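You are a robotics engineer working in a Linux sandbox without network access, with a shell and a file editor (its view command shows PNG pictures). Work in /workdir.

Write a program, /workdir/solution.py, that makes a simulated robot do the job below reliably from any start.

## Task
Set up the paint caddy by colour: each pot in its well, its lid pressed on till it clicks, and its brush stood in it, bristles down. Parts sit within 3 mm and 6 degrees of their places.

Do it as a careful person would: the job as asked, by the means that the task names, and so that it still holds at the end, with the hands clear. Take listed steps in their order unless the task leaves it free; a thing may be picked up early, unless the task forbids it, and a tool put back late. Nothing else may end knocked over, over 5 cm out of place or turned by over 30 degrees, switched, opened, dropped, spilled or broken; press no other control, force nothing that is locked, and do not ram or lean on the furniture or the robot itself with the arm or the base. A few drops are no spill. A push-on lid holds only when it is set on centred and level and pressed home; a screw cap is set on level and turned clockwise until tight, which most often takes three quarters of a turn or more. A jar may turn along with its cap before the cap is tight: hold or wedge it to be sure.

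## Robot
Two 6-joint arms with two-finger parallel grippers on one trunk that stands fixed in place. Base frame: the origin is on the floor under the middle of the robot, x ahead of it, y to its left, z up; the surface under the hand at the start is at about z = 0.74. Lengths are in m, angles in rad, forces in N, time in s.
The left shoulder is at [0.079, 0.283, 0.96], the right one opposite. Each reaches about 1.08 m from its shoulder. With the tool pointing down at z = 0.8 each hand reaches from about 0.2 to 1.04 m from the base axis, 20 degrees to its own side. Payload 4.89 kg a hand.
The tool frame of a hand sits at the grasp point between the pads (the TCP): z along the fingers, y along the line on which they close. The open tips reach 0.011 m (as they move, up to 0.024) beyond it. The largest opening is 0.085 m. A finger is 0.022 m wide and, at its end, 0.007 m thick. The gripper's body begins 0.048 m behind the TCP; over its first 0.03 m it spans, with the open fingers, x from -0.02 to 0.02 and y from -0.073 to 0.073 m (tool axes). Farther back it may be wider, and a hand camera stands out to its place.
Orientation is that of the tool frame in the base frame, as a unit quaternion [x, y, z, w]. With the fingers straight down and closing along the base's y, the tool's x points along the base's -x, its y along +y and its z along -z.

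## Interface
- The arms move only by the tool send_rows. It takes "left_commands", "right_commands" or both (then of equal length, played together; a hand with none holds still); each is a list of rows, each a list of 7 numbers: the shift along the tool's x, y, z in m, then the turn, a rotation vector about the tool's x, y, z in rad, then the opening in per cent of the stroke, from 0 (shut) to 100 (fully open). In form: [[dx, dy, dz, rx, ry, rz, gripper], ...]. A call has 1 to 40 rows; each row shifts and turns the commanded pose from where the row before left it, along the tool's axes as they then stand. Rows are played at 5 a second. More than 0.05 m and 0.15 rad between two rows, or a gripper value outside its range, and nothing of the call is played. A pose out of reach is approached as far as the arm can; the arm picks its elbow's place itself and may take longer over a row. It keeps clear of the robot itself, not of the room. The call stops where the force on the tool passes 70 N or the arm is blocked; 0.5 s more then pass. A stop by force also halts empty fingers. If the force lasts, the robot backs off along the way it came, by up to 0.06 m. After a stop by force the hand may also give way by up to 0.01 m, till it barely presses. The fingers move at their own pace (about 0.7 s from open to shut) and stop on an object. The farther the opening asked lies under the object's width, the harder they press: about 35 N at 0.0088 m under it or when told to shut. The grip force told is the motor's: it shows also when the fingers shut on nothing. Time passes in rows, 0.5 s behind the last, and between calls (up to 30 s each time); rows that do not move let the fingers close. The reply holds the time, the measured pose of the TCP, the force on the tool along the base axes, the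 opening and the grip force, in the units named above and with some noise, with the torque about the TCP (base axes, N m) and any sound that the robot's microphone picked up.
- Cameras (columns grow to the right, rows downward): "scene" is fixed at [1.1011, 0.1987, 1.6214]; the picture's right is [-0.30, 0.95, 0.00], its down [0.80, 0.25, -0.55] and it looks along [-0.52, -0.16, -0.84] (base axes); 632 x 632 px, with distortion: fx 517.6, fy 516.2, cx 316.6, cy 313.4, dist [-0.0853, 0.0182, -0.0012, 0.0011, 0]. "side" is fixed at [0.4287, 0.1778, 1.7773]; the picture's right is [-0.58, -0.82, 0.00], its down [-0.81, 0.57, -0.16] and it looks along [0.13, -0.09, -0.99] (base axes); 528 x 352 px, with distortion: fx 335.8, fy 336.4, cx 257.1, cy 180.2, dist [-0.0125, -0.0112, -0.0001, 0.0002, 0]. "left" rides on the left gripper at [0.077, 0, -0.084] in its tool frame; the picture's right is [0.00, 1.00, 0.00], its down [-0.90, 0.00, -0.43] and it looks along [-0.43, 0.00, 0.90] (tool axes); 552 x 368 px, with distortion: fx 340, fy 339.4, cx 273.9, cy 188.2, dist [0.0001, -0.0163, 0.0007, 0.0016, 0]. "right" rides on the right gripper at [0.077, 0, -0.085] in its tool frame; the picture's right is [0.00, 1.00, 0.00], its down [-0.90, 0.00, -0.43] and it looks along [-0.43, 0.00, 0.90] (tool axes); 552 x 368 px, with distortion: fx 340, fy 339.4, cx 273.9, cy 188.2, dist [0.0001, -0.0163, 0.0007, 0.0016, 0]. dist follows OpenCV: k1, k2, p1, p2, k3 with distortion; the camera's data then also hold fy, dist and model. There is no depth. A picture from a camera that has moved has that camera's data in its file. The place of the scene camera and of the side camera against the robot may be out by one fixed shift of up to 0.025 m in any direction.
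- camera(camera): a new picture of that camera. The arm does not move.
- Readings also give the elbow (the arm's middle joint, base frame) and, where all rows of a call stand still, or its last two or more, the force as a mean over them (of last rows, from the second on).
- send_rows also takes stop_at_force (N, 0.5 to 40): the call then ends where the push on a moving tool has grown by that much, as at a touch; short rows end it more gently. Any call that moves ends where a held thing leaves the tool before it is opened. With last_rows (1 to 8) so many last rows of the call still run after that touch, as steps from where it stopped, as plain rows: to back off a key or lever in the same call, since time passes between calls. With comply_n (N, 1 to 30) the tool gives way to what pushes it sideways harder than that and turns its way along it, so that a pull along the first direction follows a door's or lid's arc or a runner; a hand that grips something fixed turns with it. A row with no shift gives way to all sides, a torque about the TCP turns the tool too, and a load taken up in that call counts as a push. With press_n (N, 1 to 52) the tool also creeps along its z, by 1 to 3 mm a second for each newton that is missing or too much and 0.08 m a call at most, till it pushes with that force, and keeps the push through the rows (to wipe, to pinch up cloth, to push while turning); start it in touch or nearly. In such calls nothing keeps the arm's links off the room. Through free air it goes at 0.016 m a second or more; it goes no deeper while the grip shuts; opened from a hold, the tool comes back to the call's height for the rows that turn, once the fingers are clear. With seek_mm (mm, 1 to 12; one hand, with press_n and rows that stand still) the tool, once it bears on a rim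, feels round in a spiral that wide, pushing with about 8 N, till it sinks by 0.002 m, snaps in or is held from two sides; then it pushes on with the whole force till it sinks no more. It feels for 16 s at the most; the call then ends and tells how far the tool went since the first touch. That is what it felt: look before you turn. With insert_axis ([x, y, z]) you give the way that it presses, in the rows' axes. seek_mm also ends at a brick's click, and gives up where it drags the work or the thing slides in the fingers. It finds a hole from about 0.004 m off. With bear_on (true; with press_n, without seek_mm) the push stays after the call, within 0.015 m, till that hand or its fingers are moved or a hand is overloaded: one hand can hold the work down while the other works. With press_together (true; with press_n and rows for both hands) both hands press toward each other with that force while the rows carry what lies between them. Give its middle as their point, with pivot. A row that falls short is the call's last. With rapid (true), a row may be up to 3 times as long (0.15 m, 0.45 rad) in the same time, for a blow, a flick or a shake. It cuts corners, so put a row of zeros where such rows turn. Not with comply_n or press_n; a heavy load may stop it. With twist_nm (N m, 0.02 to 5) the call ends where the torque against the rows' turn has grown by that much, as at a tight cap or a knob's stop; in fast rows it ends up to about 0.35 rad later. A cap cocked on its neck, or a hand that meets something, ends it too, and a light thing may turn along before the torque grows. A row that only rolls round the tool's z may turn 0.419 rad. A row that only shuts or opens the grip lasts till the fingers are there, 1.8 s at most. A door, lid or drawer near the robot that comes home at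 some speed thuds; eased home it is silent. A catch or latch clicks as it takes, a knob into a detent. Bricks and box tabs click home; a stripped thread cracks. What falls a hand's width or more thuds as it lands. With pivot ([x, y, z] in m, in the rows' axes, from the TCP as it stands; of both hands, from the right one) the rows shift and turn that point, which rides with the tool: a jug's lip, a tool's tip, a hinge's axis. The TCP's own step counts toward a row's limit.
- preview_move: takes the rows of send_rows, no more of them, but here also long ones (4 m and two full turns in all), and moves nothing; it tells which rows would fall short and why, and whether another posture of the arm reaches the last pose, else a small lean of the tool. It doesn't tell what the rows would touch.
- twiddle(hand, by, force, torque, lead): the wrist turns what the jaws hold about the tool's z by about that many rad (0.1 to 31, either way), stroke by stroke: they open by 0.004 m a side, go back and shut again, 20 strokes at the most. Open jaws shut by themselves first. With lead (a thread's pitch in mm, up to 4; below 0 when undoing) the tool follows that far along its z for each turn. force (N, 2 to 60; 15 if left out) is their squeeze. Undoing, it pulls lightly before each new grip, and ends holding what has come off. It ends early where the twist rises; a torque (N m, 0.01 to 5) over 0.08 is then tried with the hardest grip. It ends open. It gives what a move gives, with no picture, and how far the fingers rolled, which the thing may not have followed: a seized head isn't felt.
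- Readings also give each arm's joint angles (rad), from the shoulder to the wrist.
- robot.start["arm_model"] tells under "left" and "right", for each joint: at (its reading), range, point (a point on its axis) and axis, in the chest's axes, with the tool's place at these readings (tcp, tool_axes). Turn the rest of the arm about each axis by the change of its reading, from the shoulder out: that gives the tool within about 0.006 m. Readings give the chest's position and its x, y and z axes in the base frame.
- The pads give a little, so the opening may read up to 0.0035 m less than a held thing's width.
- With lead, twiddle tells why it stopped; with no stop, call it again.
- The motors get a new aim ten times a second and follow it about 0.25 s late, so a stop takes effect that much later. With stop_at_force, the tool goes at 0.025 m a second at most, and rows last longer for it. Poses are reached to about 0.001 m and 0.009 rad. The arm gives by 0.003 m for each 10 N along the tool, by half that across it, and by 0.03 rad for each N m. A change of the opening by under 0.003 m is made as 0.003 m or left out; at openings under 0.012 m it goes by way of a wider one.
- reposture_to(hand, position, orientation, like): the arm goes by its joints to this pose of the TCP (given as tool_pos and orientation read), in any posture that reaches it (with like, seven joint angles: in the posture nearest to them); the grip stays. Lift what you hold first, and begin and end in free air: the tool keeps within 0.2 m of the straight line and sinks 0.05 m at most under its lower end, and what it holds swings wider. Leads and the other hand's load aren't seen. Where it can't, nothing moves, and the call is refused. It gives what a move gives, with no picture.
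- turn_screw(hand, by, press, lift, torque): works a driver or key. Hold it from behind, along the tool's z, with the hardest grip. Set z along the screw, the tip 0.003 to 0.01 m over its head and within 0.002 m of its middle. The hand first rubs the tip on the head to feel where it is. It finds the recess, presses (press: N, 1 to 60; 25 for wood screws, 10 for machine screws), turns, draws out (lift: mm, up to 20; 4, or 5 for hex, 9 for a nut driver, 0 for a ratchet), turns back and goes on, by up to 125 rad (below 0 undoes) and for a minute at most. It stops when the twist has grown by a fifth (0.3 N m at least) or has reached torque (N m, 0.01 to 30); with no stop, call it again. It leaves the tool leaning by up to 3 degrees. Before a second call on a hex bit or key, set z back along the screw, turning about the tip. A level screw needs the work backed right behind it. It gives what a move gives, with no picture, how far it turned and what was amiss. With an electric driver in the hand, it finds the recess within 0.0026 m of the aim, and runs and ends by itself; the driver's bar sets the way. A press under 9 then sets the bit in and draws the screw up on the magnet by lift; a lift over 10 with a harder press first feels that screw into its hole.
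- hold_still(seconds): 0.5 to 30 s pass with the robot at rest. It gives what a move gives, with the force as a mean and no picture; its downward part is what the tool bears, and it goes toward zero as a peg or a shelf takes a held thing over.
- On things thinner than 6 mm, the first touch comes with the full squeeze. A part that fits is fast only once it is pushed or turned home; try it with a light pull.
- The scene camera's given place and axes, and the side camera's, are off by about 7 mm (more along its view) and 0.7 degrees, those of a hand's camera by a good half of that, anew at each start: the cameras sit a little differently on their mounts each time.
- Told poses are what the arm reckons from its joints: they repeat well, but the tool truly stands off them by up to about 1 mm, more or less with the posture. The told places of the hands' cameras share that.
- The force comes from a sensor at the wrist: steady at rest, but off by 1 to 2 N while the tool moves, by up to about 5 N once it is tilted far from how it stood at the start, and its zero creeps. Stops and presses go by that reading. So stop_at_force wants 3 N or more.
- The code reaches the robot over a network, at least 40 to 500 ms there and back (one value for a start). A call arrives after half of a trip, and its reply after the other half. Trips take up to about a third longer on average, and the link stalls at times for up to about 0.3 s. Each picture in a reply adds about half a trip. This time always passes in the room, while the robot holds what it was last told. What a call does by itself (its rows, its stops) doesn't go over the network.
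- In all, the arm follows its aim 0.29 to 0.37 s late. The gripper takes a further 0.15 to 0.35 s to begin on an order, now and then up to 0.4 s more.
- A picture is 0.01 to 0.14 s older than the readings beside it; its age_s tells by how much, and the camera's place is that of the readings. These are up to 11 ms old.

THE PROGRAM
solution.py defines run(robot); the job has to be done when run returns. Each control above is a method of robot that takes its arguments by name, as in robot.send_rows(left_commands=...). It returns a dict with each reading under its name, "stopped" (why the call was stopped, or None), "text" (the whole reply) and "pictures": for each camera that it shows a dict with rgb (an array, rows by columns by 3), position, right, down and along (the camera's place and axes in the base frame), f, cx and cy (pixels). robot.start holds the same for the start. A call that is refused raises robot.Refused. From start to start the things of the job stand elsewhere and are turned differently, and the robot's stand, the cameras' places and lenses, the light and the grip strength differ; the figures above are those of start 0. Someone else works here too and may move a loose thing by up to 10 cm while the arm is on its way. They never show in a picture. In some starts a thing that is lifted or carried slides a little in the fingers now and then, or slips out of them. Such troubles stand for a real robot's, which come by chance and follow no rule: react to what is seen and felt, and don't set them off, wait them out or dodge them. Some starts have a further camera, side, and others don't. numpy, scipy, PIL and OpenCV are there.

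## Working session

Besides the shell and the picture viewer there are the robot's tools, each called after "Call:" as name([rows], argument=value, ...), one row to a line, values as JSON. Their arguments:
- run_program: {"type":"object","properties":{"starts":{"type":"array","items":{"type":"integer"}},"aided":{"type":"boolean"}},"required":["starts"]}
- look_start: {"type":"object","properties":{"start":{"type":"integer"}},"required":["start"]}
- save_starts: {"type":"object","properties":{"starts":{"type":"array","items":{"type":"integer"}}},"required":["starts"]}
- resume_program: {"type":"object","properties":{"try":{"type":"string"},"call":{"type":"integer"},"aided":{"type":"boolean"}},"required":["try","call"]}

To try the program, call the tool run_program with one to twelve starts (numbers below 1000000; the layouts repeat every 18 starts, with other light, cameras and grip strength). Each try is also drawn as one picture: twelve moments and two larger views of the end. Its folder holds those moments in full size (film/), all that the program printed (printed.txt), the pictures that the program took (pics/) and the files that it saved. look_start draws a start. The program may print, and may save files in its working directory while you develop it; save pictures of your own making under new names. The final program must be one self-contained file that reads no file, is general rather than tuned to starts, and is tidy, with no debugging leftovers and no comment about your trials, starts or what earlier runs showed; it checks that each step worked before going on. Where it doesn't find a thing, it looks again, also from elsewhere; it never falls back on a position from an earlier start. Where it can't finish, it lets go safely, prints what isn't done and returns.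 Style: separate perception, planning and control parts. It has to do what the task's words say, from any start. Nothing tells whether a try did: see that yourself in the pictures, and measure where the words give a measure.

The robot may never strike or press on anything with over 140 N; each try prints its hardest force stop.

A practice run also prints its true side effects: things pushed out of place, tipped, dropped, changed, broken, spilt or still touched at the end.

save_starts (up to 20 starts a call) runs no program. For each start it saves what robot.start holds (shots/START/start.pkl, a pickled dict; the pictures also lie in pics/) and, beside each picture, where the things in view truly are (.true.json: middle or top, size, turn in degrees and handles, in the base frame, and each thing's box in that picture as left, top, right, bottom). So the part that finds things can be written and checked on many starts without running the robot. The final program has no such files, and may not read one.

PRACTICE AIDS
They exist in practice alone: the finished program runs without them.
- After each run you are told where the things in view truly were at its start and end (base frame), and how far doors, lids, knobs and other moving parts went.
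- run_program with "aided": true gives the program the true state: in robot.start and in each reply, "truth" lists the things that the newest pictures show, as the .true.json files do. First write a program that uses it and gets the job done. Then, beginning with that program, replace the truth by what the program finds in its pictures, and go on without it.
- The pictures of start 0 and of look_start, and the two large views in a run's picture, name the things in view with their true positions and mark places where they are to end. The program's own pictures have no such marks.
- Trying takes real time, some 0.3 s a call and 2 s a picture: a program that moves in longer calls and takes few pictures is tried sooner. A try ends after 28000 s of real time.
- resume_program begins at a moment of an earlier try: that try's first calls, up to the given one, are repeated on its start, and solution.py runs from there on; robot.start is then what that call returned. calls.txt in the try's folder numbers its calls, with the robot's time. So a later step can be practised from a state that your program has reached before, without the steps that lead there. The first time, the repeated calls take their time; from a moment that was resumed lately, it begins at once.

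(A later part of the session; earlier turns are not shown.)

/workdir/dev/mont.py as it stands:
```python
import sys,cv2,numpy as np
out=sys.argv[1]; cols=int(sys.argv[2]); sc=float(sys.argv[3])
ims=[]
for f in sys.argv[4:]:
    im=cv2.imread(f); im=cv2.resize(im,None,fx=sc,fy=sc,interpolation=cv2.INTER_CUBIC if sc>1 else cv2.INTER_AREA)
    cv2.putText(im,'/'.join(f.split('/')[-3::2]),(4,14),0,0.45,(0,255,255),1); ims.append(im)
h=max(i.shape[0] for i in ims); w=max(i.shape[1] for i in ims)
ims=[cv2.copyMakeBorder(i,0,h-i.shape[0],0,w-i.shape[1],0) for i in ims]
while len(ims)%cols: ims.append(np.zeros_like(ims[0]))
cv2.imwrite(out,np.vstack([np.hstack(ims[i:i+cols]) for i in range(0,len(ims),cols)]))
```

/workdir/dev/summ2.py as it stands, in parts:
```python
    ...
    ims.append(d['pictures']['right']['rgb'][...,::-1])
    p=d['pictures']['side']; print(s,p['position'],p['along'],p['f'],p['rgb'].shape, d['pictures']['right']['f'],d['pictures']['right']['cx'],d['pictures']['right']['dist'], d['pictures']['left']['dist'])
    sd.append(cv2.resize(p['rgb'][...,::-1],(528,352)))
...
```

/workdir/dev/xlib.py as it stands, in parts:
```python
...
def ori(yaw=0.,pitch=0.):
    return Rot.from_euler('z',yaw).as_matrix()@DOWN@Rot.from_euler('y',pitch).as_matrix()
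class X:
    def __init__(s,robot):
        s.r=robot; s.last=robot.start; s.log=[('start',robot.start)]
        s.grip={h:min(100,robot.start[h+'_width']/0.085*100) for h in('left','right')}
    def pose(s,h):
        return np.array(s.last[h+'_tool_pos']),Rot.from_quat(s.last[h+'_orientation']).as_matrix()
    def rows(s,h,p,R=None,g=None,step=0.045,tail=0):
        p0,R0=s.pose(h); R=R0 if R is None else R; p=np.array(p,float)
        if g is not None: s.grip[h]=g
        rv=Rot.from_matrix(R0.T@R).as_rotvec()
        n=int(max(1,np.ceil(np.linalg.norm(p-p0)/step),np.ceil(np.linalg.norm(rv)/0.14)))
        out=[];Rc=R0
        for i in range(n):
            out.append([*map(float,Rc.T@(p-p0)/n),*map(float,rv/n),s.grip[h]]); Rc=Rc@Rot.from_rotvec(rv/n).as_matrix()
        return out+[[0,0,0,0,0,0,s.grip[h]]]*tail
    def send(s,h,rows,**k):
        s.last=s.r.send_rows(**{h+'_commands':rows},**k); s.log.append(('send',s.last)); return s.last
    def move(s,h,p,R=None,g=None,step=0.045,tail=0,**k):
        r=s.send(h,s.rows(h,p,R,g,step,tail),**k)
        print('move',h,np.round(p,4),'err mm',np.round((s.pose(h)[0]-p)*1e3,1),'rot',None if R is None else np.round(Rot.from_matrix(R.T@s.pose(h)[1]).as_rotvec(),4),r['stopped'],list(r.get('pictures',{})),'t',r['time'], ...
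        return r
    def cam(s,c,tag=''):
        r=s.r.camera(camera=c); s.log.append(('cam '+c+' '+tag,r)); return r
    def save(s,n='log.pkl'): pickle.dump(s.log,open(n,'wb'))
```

View /workdir/out/m.png

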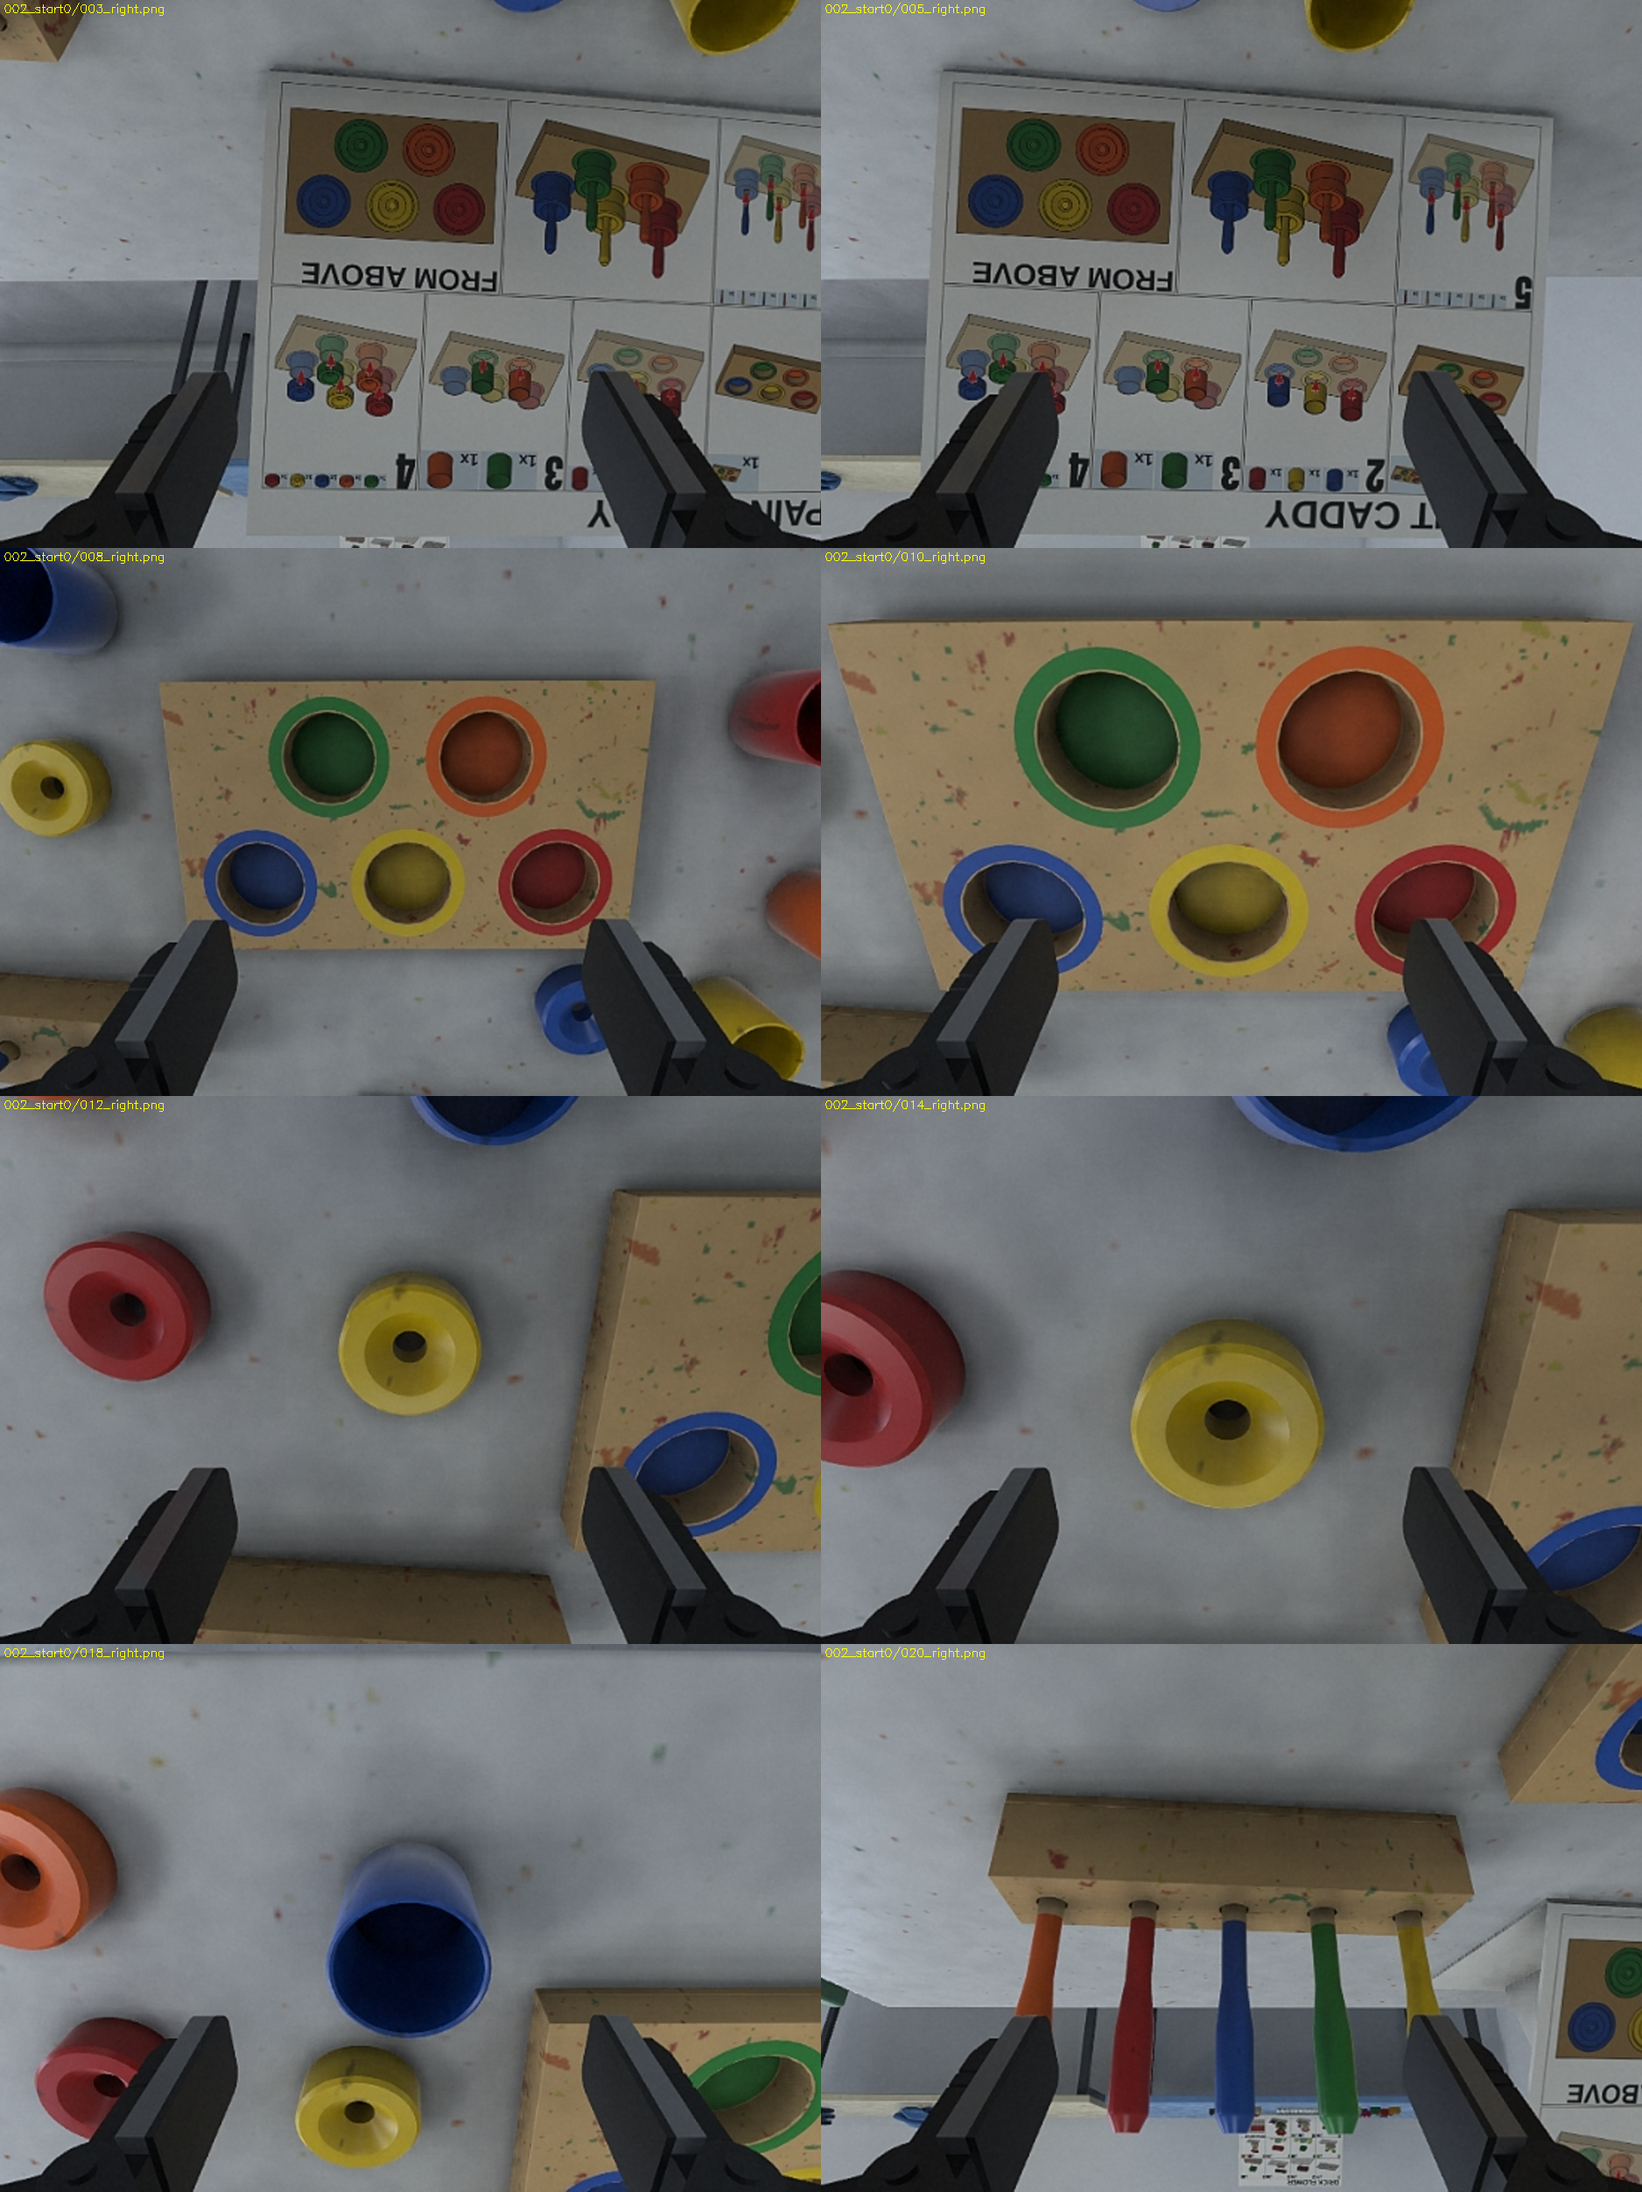

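```bash
cd /workdir; python3 - <<'E'
s=open('dev/xlib.py').read()
s=s.replace("        s.grip={","        s.cmd={h:s.pose(h) for h in('left','right')}\n        s.grip={")
s=s.replace("p0,R0=s.pose(h); R=R0","p0,R0=s.cmd[h]; R=R0")
s=s.replace("s.log.append(('send',s.last)); return s.last","""s.log.append(('send',s.last))
        p,R=s.cmd[h]
        for r in rows: p=p+R@np.array(r[:3]); R=R@Rot.from_rotvec(r[3:6]).as_matrix()
        s.cmd[h]=(p,R)
        if s.last['stopped'] or k: s.cmd[h]=s.pose(h)
        return s.last""")
s=s.replace("s.log.append(('cam '+c+' '+tag,r))","r['pose']=s.pose(c) if c in s.cmd else None; r['width']=s.last.get(c+'_width'); s.log.append(('cam '+c+' '+tag,r))")
s=s.replace(",list(r.get('pictures',{}))",",r.get('sound','')")
open('dev/xlib.py','w').write(s)
E
cat > dev/x2.py <<'E'
def lookpose(target,yaw,pitch,dist):
    R=ori(yaw,pitch); cam=np.array([0.077,0,-0.085]); al=np.array([-0.43,0,0.903])
    d=R@Rot.from_euler('y',-0.15).as_matrix().T@al
    c=np.array(target)-d*dist
    return c-R@cam,R
def run(robot):
    x=X(robot)
    x.move('left',[0.6,0.55,1.1],ori())
    for yaw,pitch,dist in [(0,0,.3),(0,0.3,.3),(0.8,0,.3),(1.5,0,.3),(1.5,0.3,.25),(0.5,-0.3,.3),(-0.8,0,.3),(-1.5,0,.3),(-1.5,0.3,.25),(0,0.3,.45),(0,0,.22)]:
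        p,R=lookpose([0.61,0,0.766],yaw,pitch,dist); x.move('right',p,R); x.cam('right','caddy')
    x.move('right',[0.6,-0.2,1.0],ori())
    for yaw,pitch,dist in [(0,0,.2),(0,0.3,.2),(1.2,0,.2),(-1.2,0,.2),(-0.7,-0.5,.25)]:
        p,R=lookpose([0.54,-0.21,0.766],yaw,pitch,dist); x.move('right',p,R); x.cam('right','potlid')
    x.move('right',[0.6,-0.25,1.0],ori())
    for yaw,pitch,dist in [(0,0,.25),(1,0,.25),(-1,0,.25),(0,-0.5,.25)]:
        p,R=lookpose([0.748,-0.247,0.86],yaw,pitch,dist); x.move('right',p,R); x.cam('right','brush')
    x.move('right',[0.6,-0.25,1.0],ori())
    for g in (100,80,60,40,20,0):
        x.move('right',[0.6,-0.25,1.0],ori(),g=g,tail=4); x.cam('right','fingers')
    x.save()
E
cat dev/xlib.py dev/x2.py > solution.py
```

```text
(no output)
```

Call:
run_program(starts=[0], aided=true)

```text
start 0: the program ran to its end; ended at 66 s after 56 calls; force stops 0; side effects: none; picture: runs/003_start0/film.png
truly, at the start (base frame, m): paint caddy middle [0.61, 0.0, 0.753], turned -90.0 degrees; red paint pot middle [0.549, 0.217, 0.767], turned -107.0 degrees; red chubby brush middle [0.745, -0.291, 0.817], turned -95.0 degrees; yellow paint pot middle [0.748, 0.211, 0.767], turned -67.0 degrees; yellow chubby brush middle [0.755, -0.159, 0.817], turned -95.0 degrees; blue paint pot middle [0.489, -0.19, 0.767], turned -159.0 degrees; blue chubby brush middle [0.748, -0.247, 0.817], turned -95.0 degrees; orange paint pot middle [0.671, 0.26, 0.767], turned -9.0 degrees; orange chubby brush middle [0.741, -0.334, 0.817], turned -95.0 degrees; green paint pot middle [0.579, 0.368, 0.767], turned 83.0 degrees; green chubby brush middle [0.752, -0.203, 0.817], turned -95.0 degrees; red funnel lid middle [0.574,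 -0.325, 0.751], turned -125.0 degrees; yellow funnel lid middle [0.59, -0.213, 0.751], turned 164.0 degrees; blue funnel lid middle [0.743, 0.116, 0.751], turned -13.0 degrees; orange funnel lid middle [0.472, -0.332, 0.751], turned 6.0 degrees; green funnel lid middle [0.466, 0.29, 0.751], turned -84.0 degrees
truly, at the end (base frame, m): paint caddy middle [0.61, 0.0, 0.753], turned -90.0 degrees; red paint pot middle [0.549, 0.217, 0.767], turned -107.0 degrees; red chubby brush middle [0.745, -0.291, 0.817], turned -95.0 degrees; yellow paint pot middle [0.748, 0.211, 0.767], turned -67.0 degrees; yellow chubby brush middle [0.755, -0.159, 0.817], turned -95.0 degrees; blue paint pot middle [0.489, -0.19, 0.767], turned -159.0 degrees; blue chubby brush middle [0.748, -0.247, 0.817], turned -95.0 degrees; orange paint pot middle [0.671, 0.26, 0.767], turned -9.0 degrees; orange chubby brush middle [0.741, -0.334, 0.817], turned -95.0 degrees; green paint pot middle [0.579, 0.368, 0.767], turned 83.0 degrees; green chubby brush middle [0.752, -0.203, 0.817], turned -95.0 degrees; red funnel lid middle [0.574, -0.325, 0.751], turned -125.0 degrees; yellow funnel lid middle [0.59, -0.213, 0.751], turned 164.0 degrees; blue funnel lid middle [0.743, 0.116, 0.751], turned -13.0 degrees; orange funnel lid middle [0.472, -0.332, 0.751], turned 6.0 degrees; green funnel lid middle [0.466, 0.29, 0.751], turned -84.0 degrees
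 w 0.0851 0.1
move right [0.6231 0.     0.8916] err mm [0.2 0.4 0.2] rot [-0.002  0.006  0.002] None  t 24.3 F [-0.5, 0.1, 0.5] w 0.0851 0.1
move right [ 0.6 -0.2  1. ] err mm [-0.5  0.3  0.8] rot [-0.004  0.002  0.002] None  t 26.5 F [-0.7, 0.0, -0.3] w 0.0851 0.0
move right [ 0.559  -0.21    0.8724] err mm [-0.8  0.9  0.4] rot [-0.002  0.004  0.002] None  t 27.8 F [-0.8, 0.6, 0.2] w 0.0851 0.0
move right [ 0.5896 -0.21    0.8621] err mm [-0.9  1.2  1.1] rot [ 0.0037 -0.0009  0.0026] None  t 29.3 F [-0.5, -0.1, -0.3] w 0.0851 0.1
move right [ 0.5469 -0.1923  0.8724] err mm [-0.2  0.7  0.8] rot [-0.0011  0.0017 -0.0038] None  t 31.9 F [-0.5, 0.4, -0.2] w 0.0851 0.0
move right [ 0.5469 -0.2277  0.8724] err mm [-0.6  1.1  0.3] rot [ 0.0005 -0.0028  0.0038] None  t 36.4 F [-0.2, 0.6, 0.6] w 0.0851 0.1
move right [ 0.4864 -0.1649  0.9035] err mm [-0.3  0.1  0.6] rot [0.001  0.0007 0.0014] None  t 38.4 F [-0.4, 0.9, -0.7] w 0.0851 0.1
move right [ 0.6  -0.25  1.  ] err mm [-0.3  0.8  1. ] rot [-0.002  0.     0.   ] None  t 40.7 F [-0.8, 0.1, -0.6] w 0.0851 0.1
move right [ 0.7524 -0.247   1.0143] err mm [0.1 1.1 0.6] rot [0.    0.004 0.002] None  t 42.2 F [-1.0, 1.1, -0.1] w 0.0851 0.1
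move right [ 0.7504 -0.2433  1.0143] err mm [0.1 0.5 0.5] rot [-0.001   0.0018  0.0011] None  t 44.6 F [-0.8, 0.3, -0.2] w 0.0851 0.1
move right [ 0.7504 -0.2507  1.0143] err mm [-0.1  0.9  0.6] rot [-0.001  -0.0018 -0.0011] None  t 48.5 F [-0.2, 0.3, 0.3] w 0.0851 0.1
move right [ 0.6779 -0.247   0.9975] err mm [-0.7  0.7  0.8] rot [ 0.     -0.0011  0.    ] None  t 51.0 F [-0.5, 1.0, 0.4] w 0.0851 0.0
move right [ 0.6  -0.25  1.  ] err mm [-0.4  0.8  0.6] rot [ 0.004 -0.006  0.   ] None  t 52.6 F [0.1, 0.4, -0.4] w 0.0851 0.0
move right [ 0.6  -0.25  1.  ] err mm [-0.4  0.6  0.5] rot [ 0.004 -0.002  0.   ] None  t 54.3 F [-0.1, 0.5, -0.2] w 0.0851 0.0
move right [ 0.6  -0.25  1.  ] err mm [-0.4  1.7  0.3] rot [ 0.004 -0.002  0.   ] None  t 56.6 F [0.0, -0.1, 0.0] w 0.0684 0.1
move right [ 0.6  -0.25  1.  ] err mm [-0.4  1.7  0.3] rot [ 0.004 -0.002  0.   ] None  t 58.8 F [-0.2, -0.4, -0.3] w 0.0511 0.0
move right [ 0.6  -0.25  1.  ] err mm [-0.4  1.7  0.3] rot [ 0.004 -0.002  0.   ] None  t 61.1 F [-0.2, 0.2, -0.1] w 0.0344 0.0
move right [ 0.6  -0.25  1.  ] err mm [-0.4  1.7  0.3] rot [ 0.004 -0.002  0.   ] None  t 63.4 F [-0.3, -0.1, -0.1] w 0.0173 0.0
move right [ 0.6  -0.25  1.  ] err mm [-0.4  1.7  0.3] rot [ 0.004 -0.002  0.   ] None  t 65.6 F [0.0, -0.1, -0.3] w 0.0 25.4
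```

```bash
cd /workdir; cat runs/003_start0/printed.txt | cut -c1-170 | head -14; python3 dev/mont.py out/m.png 4 0.85 $(ls runs/003_start0/pics/*right.png | tail -n +2)
```

```text
move left [0.6  0.55 1.1 ] err mm [-0.5  0.3  0.6] rot [ 0.004 -0.002  0.002] None  t 1.7 F [-0.6, -0.1, 0.8] w 0.0851 0.0
move right [0.5999 0.     0.9681] err mm [ 0.3  0.5 -0.3] rot [0.002 0.    0.   ] None  t 3.4 F [-0.5, 0.8, -0.2] w 0.0851 0.0
move right [0.6601 0.     0.9621] err mm [0.1 0.2 0.4] rot [ 0.0003  0.001  -0.002 ] None  t 4.8 F [-0.5, -0.3, 0.1] w 0.0851 0.0
move right [ 0.603  -0.0072  0.9681] err mm [-0.4  0.3  0.3] rot [ 0.0026 -0.0011 -0.0011] None  t 7.1 F [-0.7, 0.7, -0.5] w 0.0851 0.0
move right [ 0.6093 -0.01    0.9681] err mm [ 0.4  0.1 -0.4] rot [-0.0042  0.0016 -0.0029] None  t 9.0 F [-0.7, 0.3, -0.6] w 0.0851 0.0
move right [0.6135 0.0497 0.9121] err mm [-0.1  0.6 -0.2] rot [-0.0022 -0.0003  0.0004] None  t 10.4 F [-0.6, -0.2, -0.5] w 0.0851 0.1
move right [ 0.5491 -0.0333  0.9561] err mm [ 0.4 -0.2  0.6] rot [ 0.0001 -0.0022 -0.0027] None  t 13.1 F [-0.5, 0.3, -0.1] w 0.0851 0.0
move right [0.603  0.0072 0.9681] err mm [-0.4  0.2 -0. ] rot [ 0.0063 -0.0005  0.0037] None  t 15.9 F [-0.7, 0.0, -0.4] w 0.0851 0.1
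move right [0.6093 0.01   0.9681] err mm [ 1.1 -0.  -0.3] rot [ 0.0058 -0.0026  0.0015] None  t 17.8 F [-0.7, 0.1, -0.6] w 0.0851 0.1
move right [ 0.6135 -0.0497  0.9121] err mm [ 0.7 -0.2  0.2] rot [ 0.0024  0.0027 -0.0018] None  t 19.4 F [-0.1, 0.7, 0.2] w 0.0851 0.0
move right [0.661  0.     1.1121] err mm [0.2 0.1 0.5] rot [-0.002   0.001  -0.0003] None  t 22.4 F [-0.7, 0.0, 0.0] w 0.0851 0.1
move right [0.6231 0.     0.8916] err mm [0.2 0.4 0.2] rot [-0.002  0.006  0.002] None  t 24.3 F [-0.5, 0.1, 0.5] w 0.0851 0.1
move right [ 0.6 -0.2  1. ] err mm [-0.5  0.3  0.8] rot [-0.004  0.002  0.002] None  t 26.5 F [-0.7, 0.0, -0.3] w 0.0851 0.0
move right [ 0.559  -0.21    0.8724] err mm [-0.8  0.9  0.4] rot [-0.002  0.004  0.002] None  t 27.8 F [-0.8, 0.6, 0.2] w 0.0851 0.0
```

View /workdir/out/m.png

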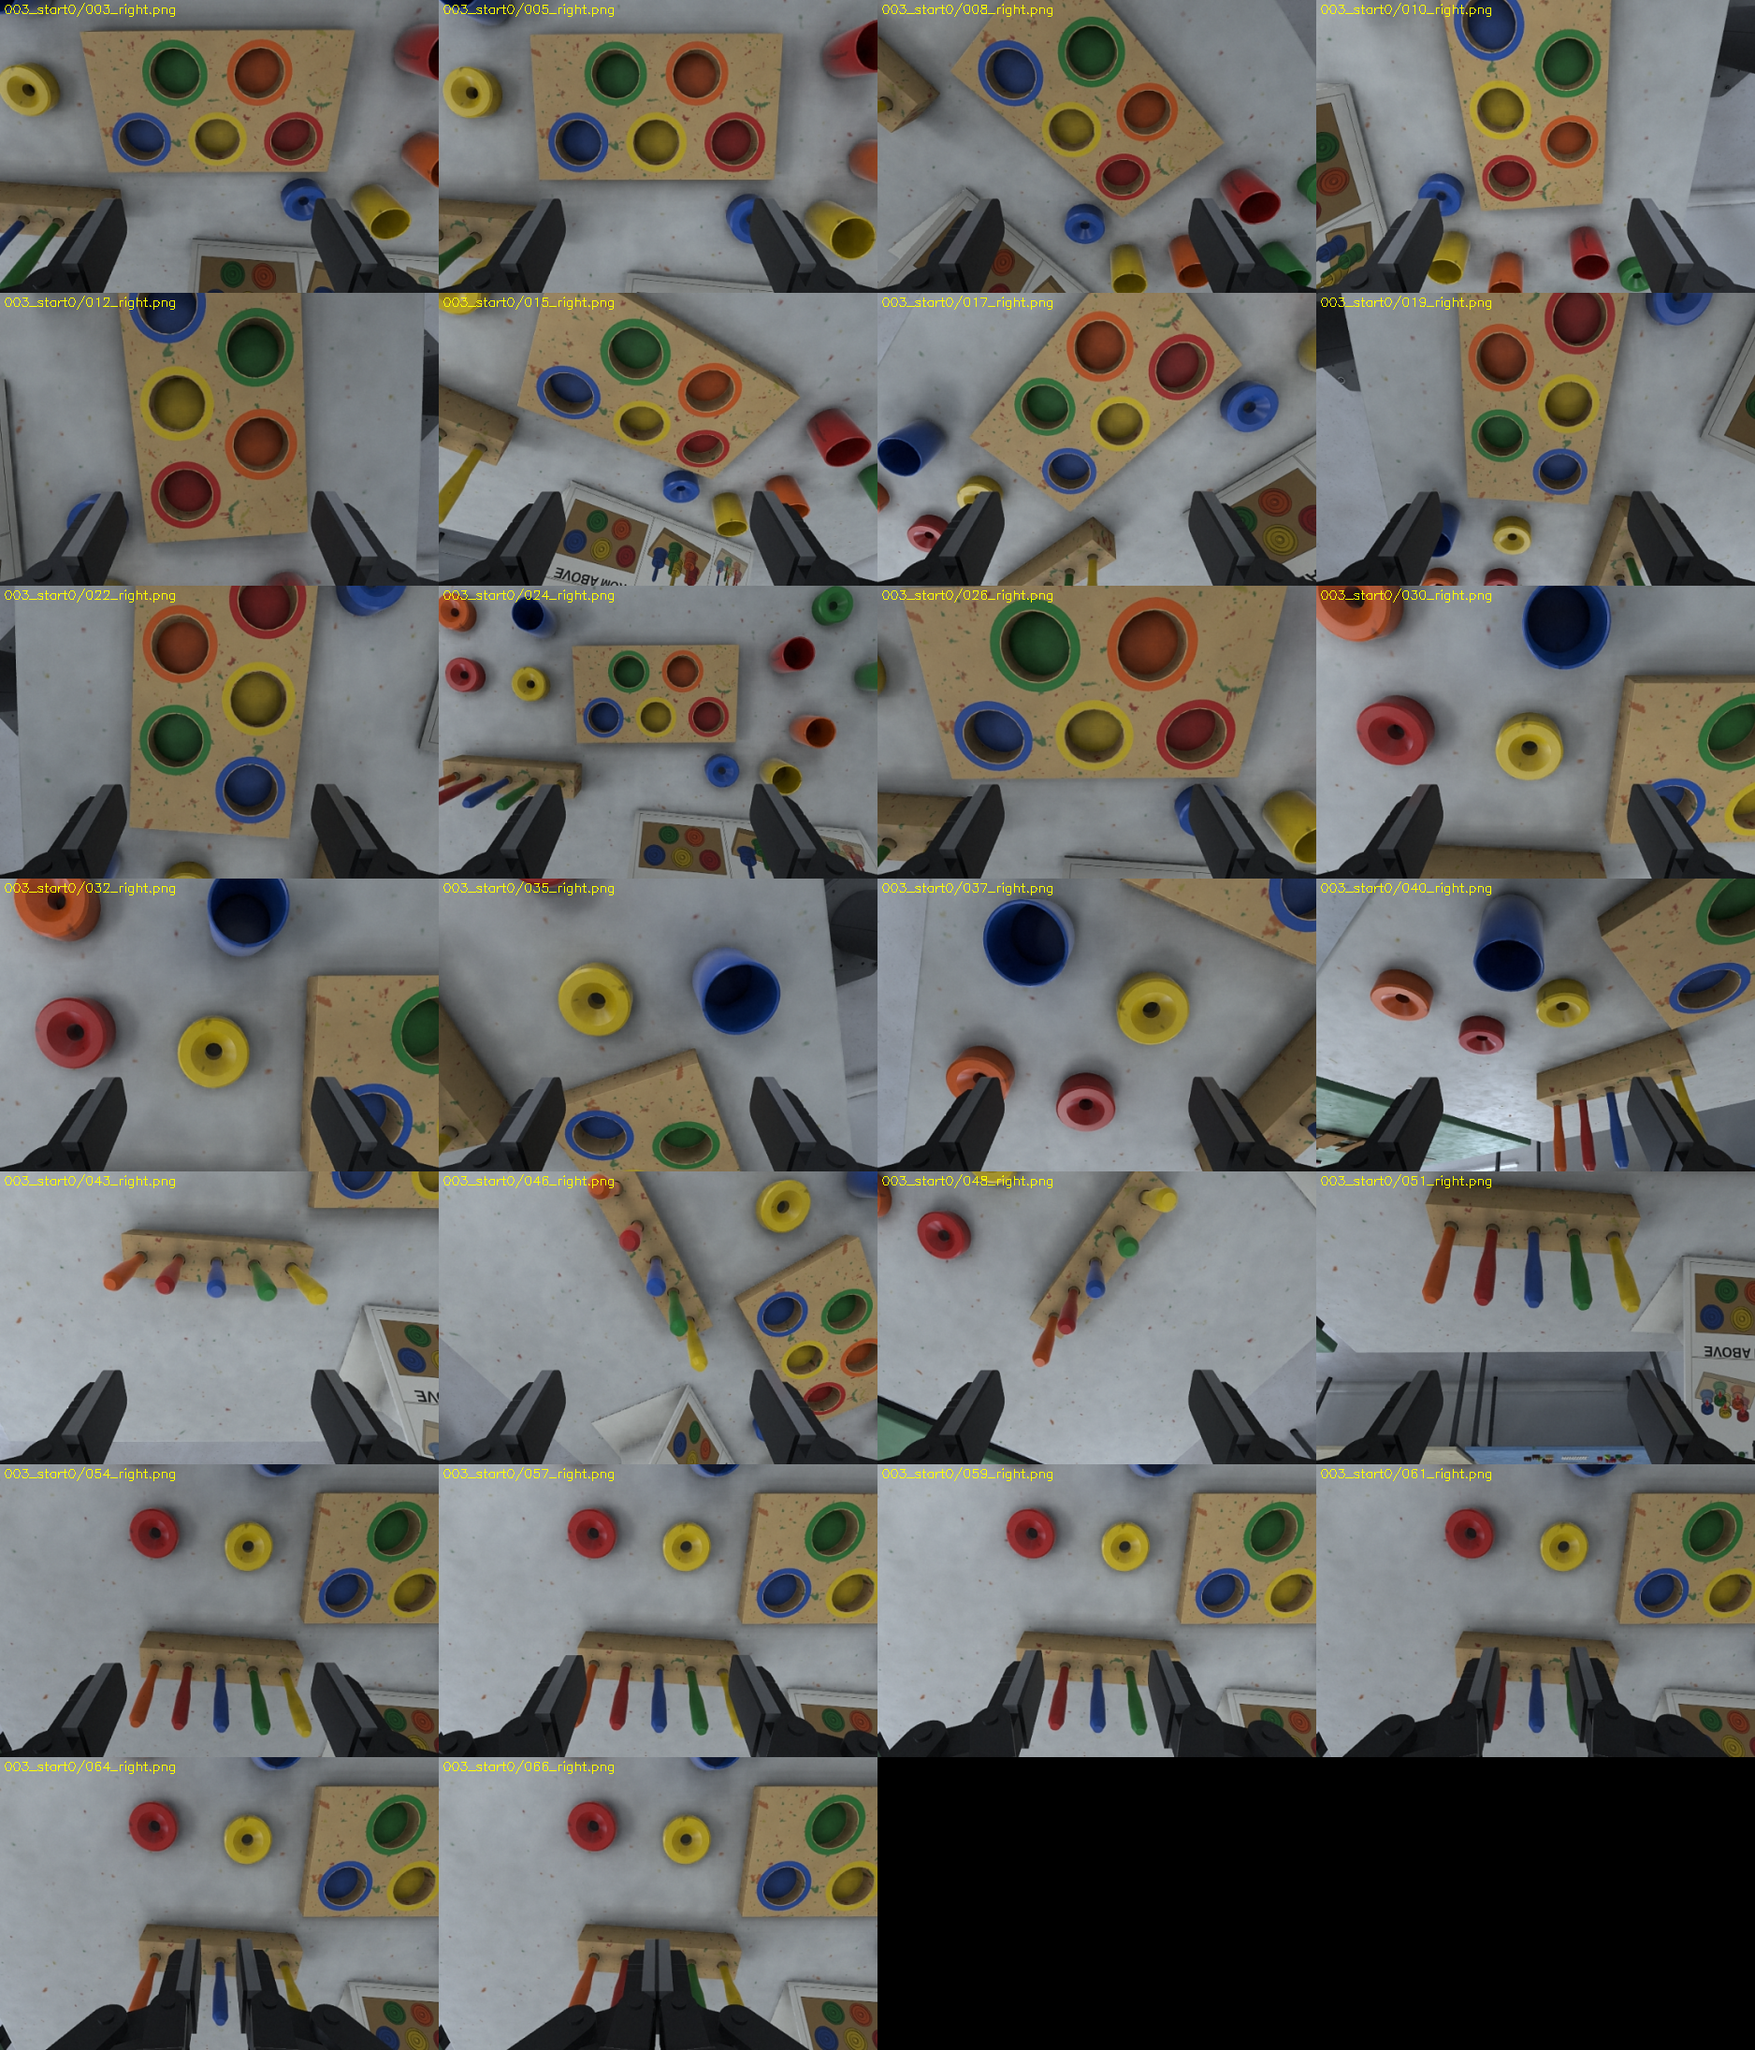

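```bash
cd /workdir; cat > dev/geo.py <<'E'
import numpy as np, cv2, pickle
from scipy.spatial.transform import Rotation as Rot
from scipy.optimize import least_squares
from scipy.ndimage import map_coordinates
class Cam:
    def __init__(s,p,corr=np.zeros(6)):
        s.p=p; s.rgb=p['rgb']; R=np.array([p['right'],p['down'],p['along']]).T
        u,_,vt=np.linalg.svd(R); R=u@vt
        s.c=np.array(p['position'])+R@corr[:3]; s.R=R@Rot.from_rotvec(corr[3:6]).as_matrix()
        s.K=np.array([[p['f'],0,p['cx']],[0,p['fy'],p['cy']],[0,0,1]]); s.d=np.array(p['dist'],float)
        if len(corr)>6:
            s.K[0,2]+=corr[6]; s.K[1,2]+=corr[7]; s.K[0,0]*=1+corr[8]; s.K[1,1]*=1+corr[8]
    def proj(s,P):
        q=(np.asarray(P)-s.c)@s.R; x=q[...,0]/q[...,2]; y=q[...,1]/q[...,2]; r=x*x+y*y; k1,k2,p1,p2,k3=s.d
        f=1+k1*r+k2*r*r
        return np.stack([s.K[0,0]*(x*f+2*p1*x*y+p2*(r+2*x*x))+s.K[0,2],s.K[1,1]*(y*f+p1*(r+2*y*y)+2*p2*x*y)+s.K[1,2]],-1)
    def ray(s,uv):
        n=cv2.undistortPoints(np.asarray(uv,float).reshape(-1,1,2),s.K,s.d).reshape(-1,2)
        return np.c_[n,np.ones(len(n))]@s.R.T
    def onz(s,uv,z):
        d=s.ray(uv); return s.c+d*((z-s.c[2])/d[:,2])[:,None]
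def circ(c,r,n=60):
    a=np.arange(n)*2*np.pi/n; return np.array(c)+r*np.c_[np.cos(a),np.sin(a),0*a]
def edges(cam,P,w=4):
    uv=cam.proj(P); t=np.roll(uv,-1,0)-np.roll(uv,1,0); n=np.c_[t[:,1],-t[:,0]]; n/=np.linalg.norm(n,axis=1)[:,None]
    if np.mean(np.sum(n*(uv-uv.mean(0)),1))<0: n=-n
    s=np.arange(-w,w+.01,.25); Q=uv[:,None]+s[None,:,None]*n[:,None]
    im=cam.rgb.astype(np.float32)
    pr=np.stack([map_coordinates(im[...,k],[Q[...,1],Q[...,0]],order=3,mode='constant') for k in range(3)],-1)
    g=np.linalg.norm(pr[:,4:]-pr[:,:-4],axis=-1); i=g.argmax(1); ok=(i>0)&(i<g.shape[1]-1)&(g.max(1)>12)
    i=np.clip(i,1,g.shape[1]-2); r=np.arange(len(i)); a,b,c=g[r,i-1],g[r,i],g[r,i+1]
    off=s[i+2]+.25*0.5*(a-c)/(a-2*b+c-1e-9)
    H,W=im.shape[:2]; ok&=(Q[...,0].min(1)>1)&(Q[...,0].max(1)<W-2)&(Q[...,1].min(1)>1)&(Q[...,1].max(1)<H-2)
    ok&=(pr[:,0].max(1)-pr[:,0].min(1)>25)&(pr[:,-1].max(1)-pr[:,-1].min(1)>25)
    return (uv+off[:,None]*n)[ok]
E
cat > dev/ba.py <<'E'
import sys; sys.path.insert(0,'dev')
from geo import *
log=pickle.load(open('runs/003_start0/log.pkl','rb'))
pics=[r['pictures']['right'] for t,r in log if t.endswith('caddy')]
r=[r for t,r in log if t.endswith('caddy')][0]; p,R=r['pose']; c=Cam(pics[0]); print(R.T@(c.c-p),R.T@c.R)
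W=np.array([[.647,-.085],[.647,0],[.647,.085],[.573,-.0425],[.573,.0425]])
x=np.r_[W.ravel(),0.0335,0.766,np.zeros(6),np.zeros(3)]
for it,w in enumerate([6,4,3,2,2]):
    obs=[]
    for p in pics:
        c=Cam(p,x[12:])
        obs.append([edges(c,circ([*x[2*k:2*k+2],x[11]],x[10]),w) for k in range(5)])
    def res(x,split=False):
        out=[]
        for p,o in zip(pics,obs):
            c=Cam(p,x[12:]); e=[]
            for k in range(5):
                if len(o[k])<5: continue
                P=c.onz(o[k],x[11]); e.append((np.linalg.norm(P[:,:2]-x[2*k:2*k+2],axis=1)-x[10])*340/np.linalg.norm(P-c.c,axis=1))
            out.append(np.concatenate(e))
        return out if split else np.r_[np.concatenate(out),x[18:21]*[PR,PR,PR*340]]
    PR=100 if len(sys.argv)<2 else 0.01
    x=least_squares(res,x,loss='soft_l1',f_scale=.3,x_scale=np.r_[np.ones(18)*1e-3,1,1,1e-3]).x
    print(np.round(x[:10].reshape(5,2)*1e3,2).tolist(),np.round(x[10:18]*1e3,2),x[18:],[round(float(np.median(np.abs(e))),2) for e in res(x,True)])
# per-view offsets
for p,o in zip(pics,obs):
    c=Cam(p,x[12:])
    def r2(d): return np.concatenate([np.linalg.norm(c.onz(o[k],x[11]+d[2])[:,:2]-x[2*k:2*k+2]-d[:2],axis=1)-x[10] for k in range(5) if len(o[k])>5])*1e3
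    s=least_squares(r2,np.zeros(3),loss='soft_l1',f_scale=.2,x_scale=1e-3); print(np.round(s.x*1e3,2),np.median(np.abs(s.fun)))
np.save('out/corr0.npy',x[12:])
E
python3 dev/ba.py free; python3 dev/ba.py
```

```text
[ 0.0762     -0.000769   -0.08449863] [[ 8.82754095e-04 -9.01530302e-01 -4.32715073e-01]
 [ 9.99999145e-01  3.78272181e-04  1.25193121e-03]
 [-9.64969852e-04 -4.32715808e-01  9.01529865e-01]]
[[647.53, -86.46], [647.15, -1.6], [646.91, 83.07], [575.06, -44.22], [574.81, 40.5]] [ 3.2640e+01  7.6631e+02  1.3000e-01 -1.4600e+00 -1.5100e+00 -1.4660e+01
 -2.7500e+00  8.5000e-01] [-0.36739566  5.25210017  0.03147728] [0.18, 0.19, 0.11, 0.15, 0.16, 0.21, 0.17, 0.13, 0.19, 0.15, 0.1]
[[648.47, -89.0], [648.29, -1.75], [648.08, 85.51], [573.99, -45.49], [573.82, 41.74]] [ 3.3610e+01  7.6662e+02  6.0000e-02 -1.1100e+00 -2.5300e+00 -6.2000e+00
 -1.7900e+00  2.2400e+00] [-0.04787459  1.16868539  0.0070478 ] [0.14, 0.16, 0.09, 0.11, 0.19, 0.11, 0.11, 0.17, 0.2, 0.08, 0.09]
[[648.53, -89.11], [648.34, -1.73], [648.11, 85.62], [573.94, -45.55], [573.77, 41.79]] [ 3.3650e+01  7.6663e+02  6.0000e-02 -1.1000e+00 -2.5200e+00 -5.7400e+00
 -1.7700e+00  2.1000e+00] [-0.04788634  0.95517553  0.00574404] [0.14, 0.16, 0.09, 0.12, 0.18, 0.12, 0.11, 0.17, 0.2, 0.08, 0.08]
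[[648.55, -89.15], [648.35, -1.74], [648.13, 85.66], [573.92, -45.57], [573.74, 41.8]] [ 3.3660e+01  7.6663e+02  6.0000e-02 -1.0900e+00 -2.4900e+00 -5.5000e+00
 -1.7300e+00  2.0700e+00] [-0.03544187  0.85128671  0.00525354] [0.14, 0.16, 0.09, 0.11, 0.18, 0.11, 0.1, 0.17, 0.2, 0.08, 0.09]
[[648.56, -89.15], [648.35, -1.74], [648.13, 85.67], [573.92, -45.57], [573.74, 41.8]] [ 3.3660e+01  7.6663e+02  6.0000e-02 -1.0900e+00 -2.4900e+00 -5.4800e+00
 -1.7100e+00  2.0600e+00] [-0.03015759  0.83807617  0.00518257] [0.14, 0.16, 0.09, 0.11, 0.18, 0.11, 0.1, 0.17, 0.2, 0.08, 0.09]
[-0.03  0.18  0.28] 0.07075779861576842
[ 0.11 -0.18 -0.23] 0.0771241371928244
[-0.09 -0.09  0.15] 0.07808181061657454
[ 0.13  0.04 -0.14] 0.07029890512335463
[-0.16 -0.03 -0.25] 0.056221659701101434
[-0.2  -0.02  0.26] 0.08180467775285166
[ 0.08 -0.03  0.12] 0.07763699617086006
[ 0.14  0.08 -0.31] 0.06994037301105704
[-0.21  0.03 -0.08] 0.06983772344252431
[-0.01 -0.04 -0.33] 0.09471559835489557
[ 0.   -0.03  0.09] 0.05424749038841423
[ 0.0762     -0.000769   -0.08449863] [[ 8.82754095e-04 -9.01530302e-01 -4.32715073e-01]
 [ 9.99999145e-01  3.78272181e-04  1.25193121e-03]
 [-9.64969852e-04 -4.32715808e-01  9.01529865e-01]]
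[[649.17, -89.19], [648.38, -1.45], [647.73, 86.09], [574.06, -45.87], [573.39, 41.71]] [ 3.3740e+01  7.6654e+02  1.3000e-01 -1.3500e+00 -1.7900e+00 -4.3700e+00
 -1.0300e+00 -3.6600e+00] [-2.70631539e-05  7.12074345e-05  2.04870066e-07] [0.15, 0.18, 0.11, 0.16, 0.16, 0.15, 0.15, 0.12, 0.18, 0.15, 0.11]
[[648.81, -89.64], [648.56, -1.73], [648.31, 86.18], [573.74, -45.84], [573.51, 42.04]] [ 3.3860e+01  7.6668e+02  7.0000e-02 -1.0700e+00 -2.5700e+00 -3.8000e+00
 -1.5800e+00  1.6300e+00] [-4.20306915e-06  4.38428204e-06  1.13010872e-07] [0.14, 0.16, 0.09, 0.12, 0.18, 0.12, 0.11, 0.17, 0.2, 0.09, 0.09]
[[648.8, -89.63], [648.56, -1.72], [648.3, 86.17], [573.73, -45.84], [573.52, 42.03]] [ 3.3850e+01  7.6668e+02  7.0000e-02 -1.0600e+00 -2.5500e+00 -3.7800e+00
 -1.5700e+00  1.6500e+00] [-2.30651582e-06  1.24350972e-06  9.59470142e-08] [0.14, 0.16, 0.09, 0.12, 0.18, 0.12, 0.11, 0.17, 0.2, 0.08, 0.09]
[[648.8, -89.62], [648.56, -1.73], [648.3, 86.16], [573.74, -45.83], [573.52, 42.01]] [ 3.3850e+01  7.6668e+02  6.0000e-02 -1.0600e+00 -2.5200e+00 -3.7700e+00
 -1.5700e+00  1.6800e+00] [ 1.18121344e-06 -1.88421074e-06  9.25976626e-08] [0.14, 0.16, 0.09, 0.12, 0.17, 0.11, 0.1, 0.17, 0.2, 0.08, 0.09]
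[[648.8, -89.62], [648.56, -1.73], [648.3, 86.16], [573.74, -45.83], [573.52, 42.01]] [ 3.3850e+01  7.6668e+02  6.0000e-02 -1.0600e+00 -2.5200e+00 -3.7700e+00
 -1.5700e+00  1.6800e+00] [ 1.24474743e-06 -1.89467526e-06  9.25910084e-08] [0.14, 0.16, 0.09, 0.12, 0.17, 0.11, 0.1, 0.17, 0.2, 0.08, 0.09]
[-0.04  0.17  0.28] 0.07211960919010357
[ 0.11 -0.18 -0.24] 0.07423346370442896
[-0.09 -0.09  0.15] 0.07938829809280012
[ 0.13  0.03 -0.12] 0.06832575313022587
[-0.16 -0.03 -0.26] 0.05852462898201655
[-0.2  -0.01  0.25] 0.08242664002797856
[ 0.08 -0.03  0.13] 0.07667710065329542
[ 0.14  0.09 -0.29] 0.06765412535838372
[-0.21  0.03 -0.1 ] 0.06764862184861428
[-0.02 -0.05 -0.34] 0.09481914893675822
[ 0.01 -0.03  0.09] 0.05717566522922893
```

```bash
cd /workdir; cat > dev/prof.py <<'E'
import sys; sys.path.insert(0,'dev')
from geo import *
corr=np.load('out/corr0.npy')[:6]
l2=pickle.load(open('runs/002_start0/log.pkl','rb')); l3=pickle.load(open('runs/003_start0/log.pkl','rb'))
p2=[r['pictures']['right'] for t,r in l2 if t.startswith('cam right')]
p3=[r['pictures']['right'] for t,r in l3 if t.startswith('cam right')]
def draw(p,curves,center,half=60,S=6):
    c=Cam(p,corr); u=c.proj(np.array(center)); x0,y0=(u-half).astype(int)
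    M=np.array([[S,0,-x0*S+(S-1)/2*0],[0,S,-y0*S]],float)
    im=cv2.warpAffine(p['rgb'][...,::-1].copy(),M,(2*half*S,2*half*S),flags=cv2.INTER_CUBIC)
    im=np.clip(im*1.5,0,255).astype(np.uint8)
    for P in curves:
        for q in (c.proj(P)-[x0,y0])*S: cv2.circle(im,tuple(np.round(q).astype(int)),1,(255,255,255),-1)
    return cv2.resize(im,(620,620),interpolation=cv2.INTER_AREA)
if __name__=='__main__':
    w=[.64856,-.00173]; L=[.5903,-.2145]; Pt=[.4893,-.1912]
    ims=[draw(p2[3],[circ([*w,.7667],.034),circ([*w,.7667],.026),circ([*w,.7467],.026)],[*w,.766],65)]
    lid=[circ([*L,.7407],.0285),circ([*L,.7607],.0285),circ([*L,.7627],.0265),circ([*L,.7627],.017),circ([*L,.7507],.0065)]
    ims+=[draw(p2[5],lid,[*L,.755],75),draw(p3[15],lid,[*L,.755],50)]
    pot=[circ([*Pt,.7407],.025),circ([*Pt,.7957],.025),circ([*Pt,.7957],.0235)]
    ims+=[draw(p2[6],pot,[*Pt,.775],80),draw(p3[15],pot,[*Pt,.775],80)]
    B=[.7485,-.2483]
    ims+=[draw(p2[7],[circ([*B,z],r,20) for z,r in [(.8887,.0055),(.8827,.0085),(.85,.0085),(.82,.006),(.79,.006),(.78,.0065)]],[*B,.84],90)]
    cv2.imwrite('out/m.png',np.vstack([np.hstack(ims[:3]),np.hstack(ims[3:])]))
E
python3 dev/prof.py
```

```text
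(no output)
```

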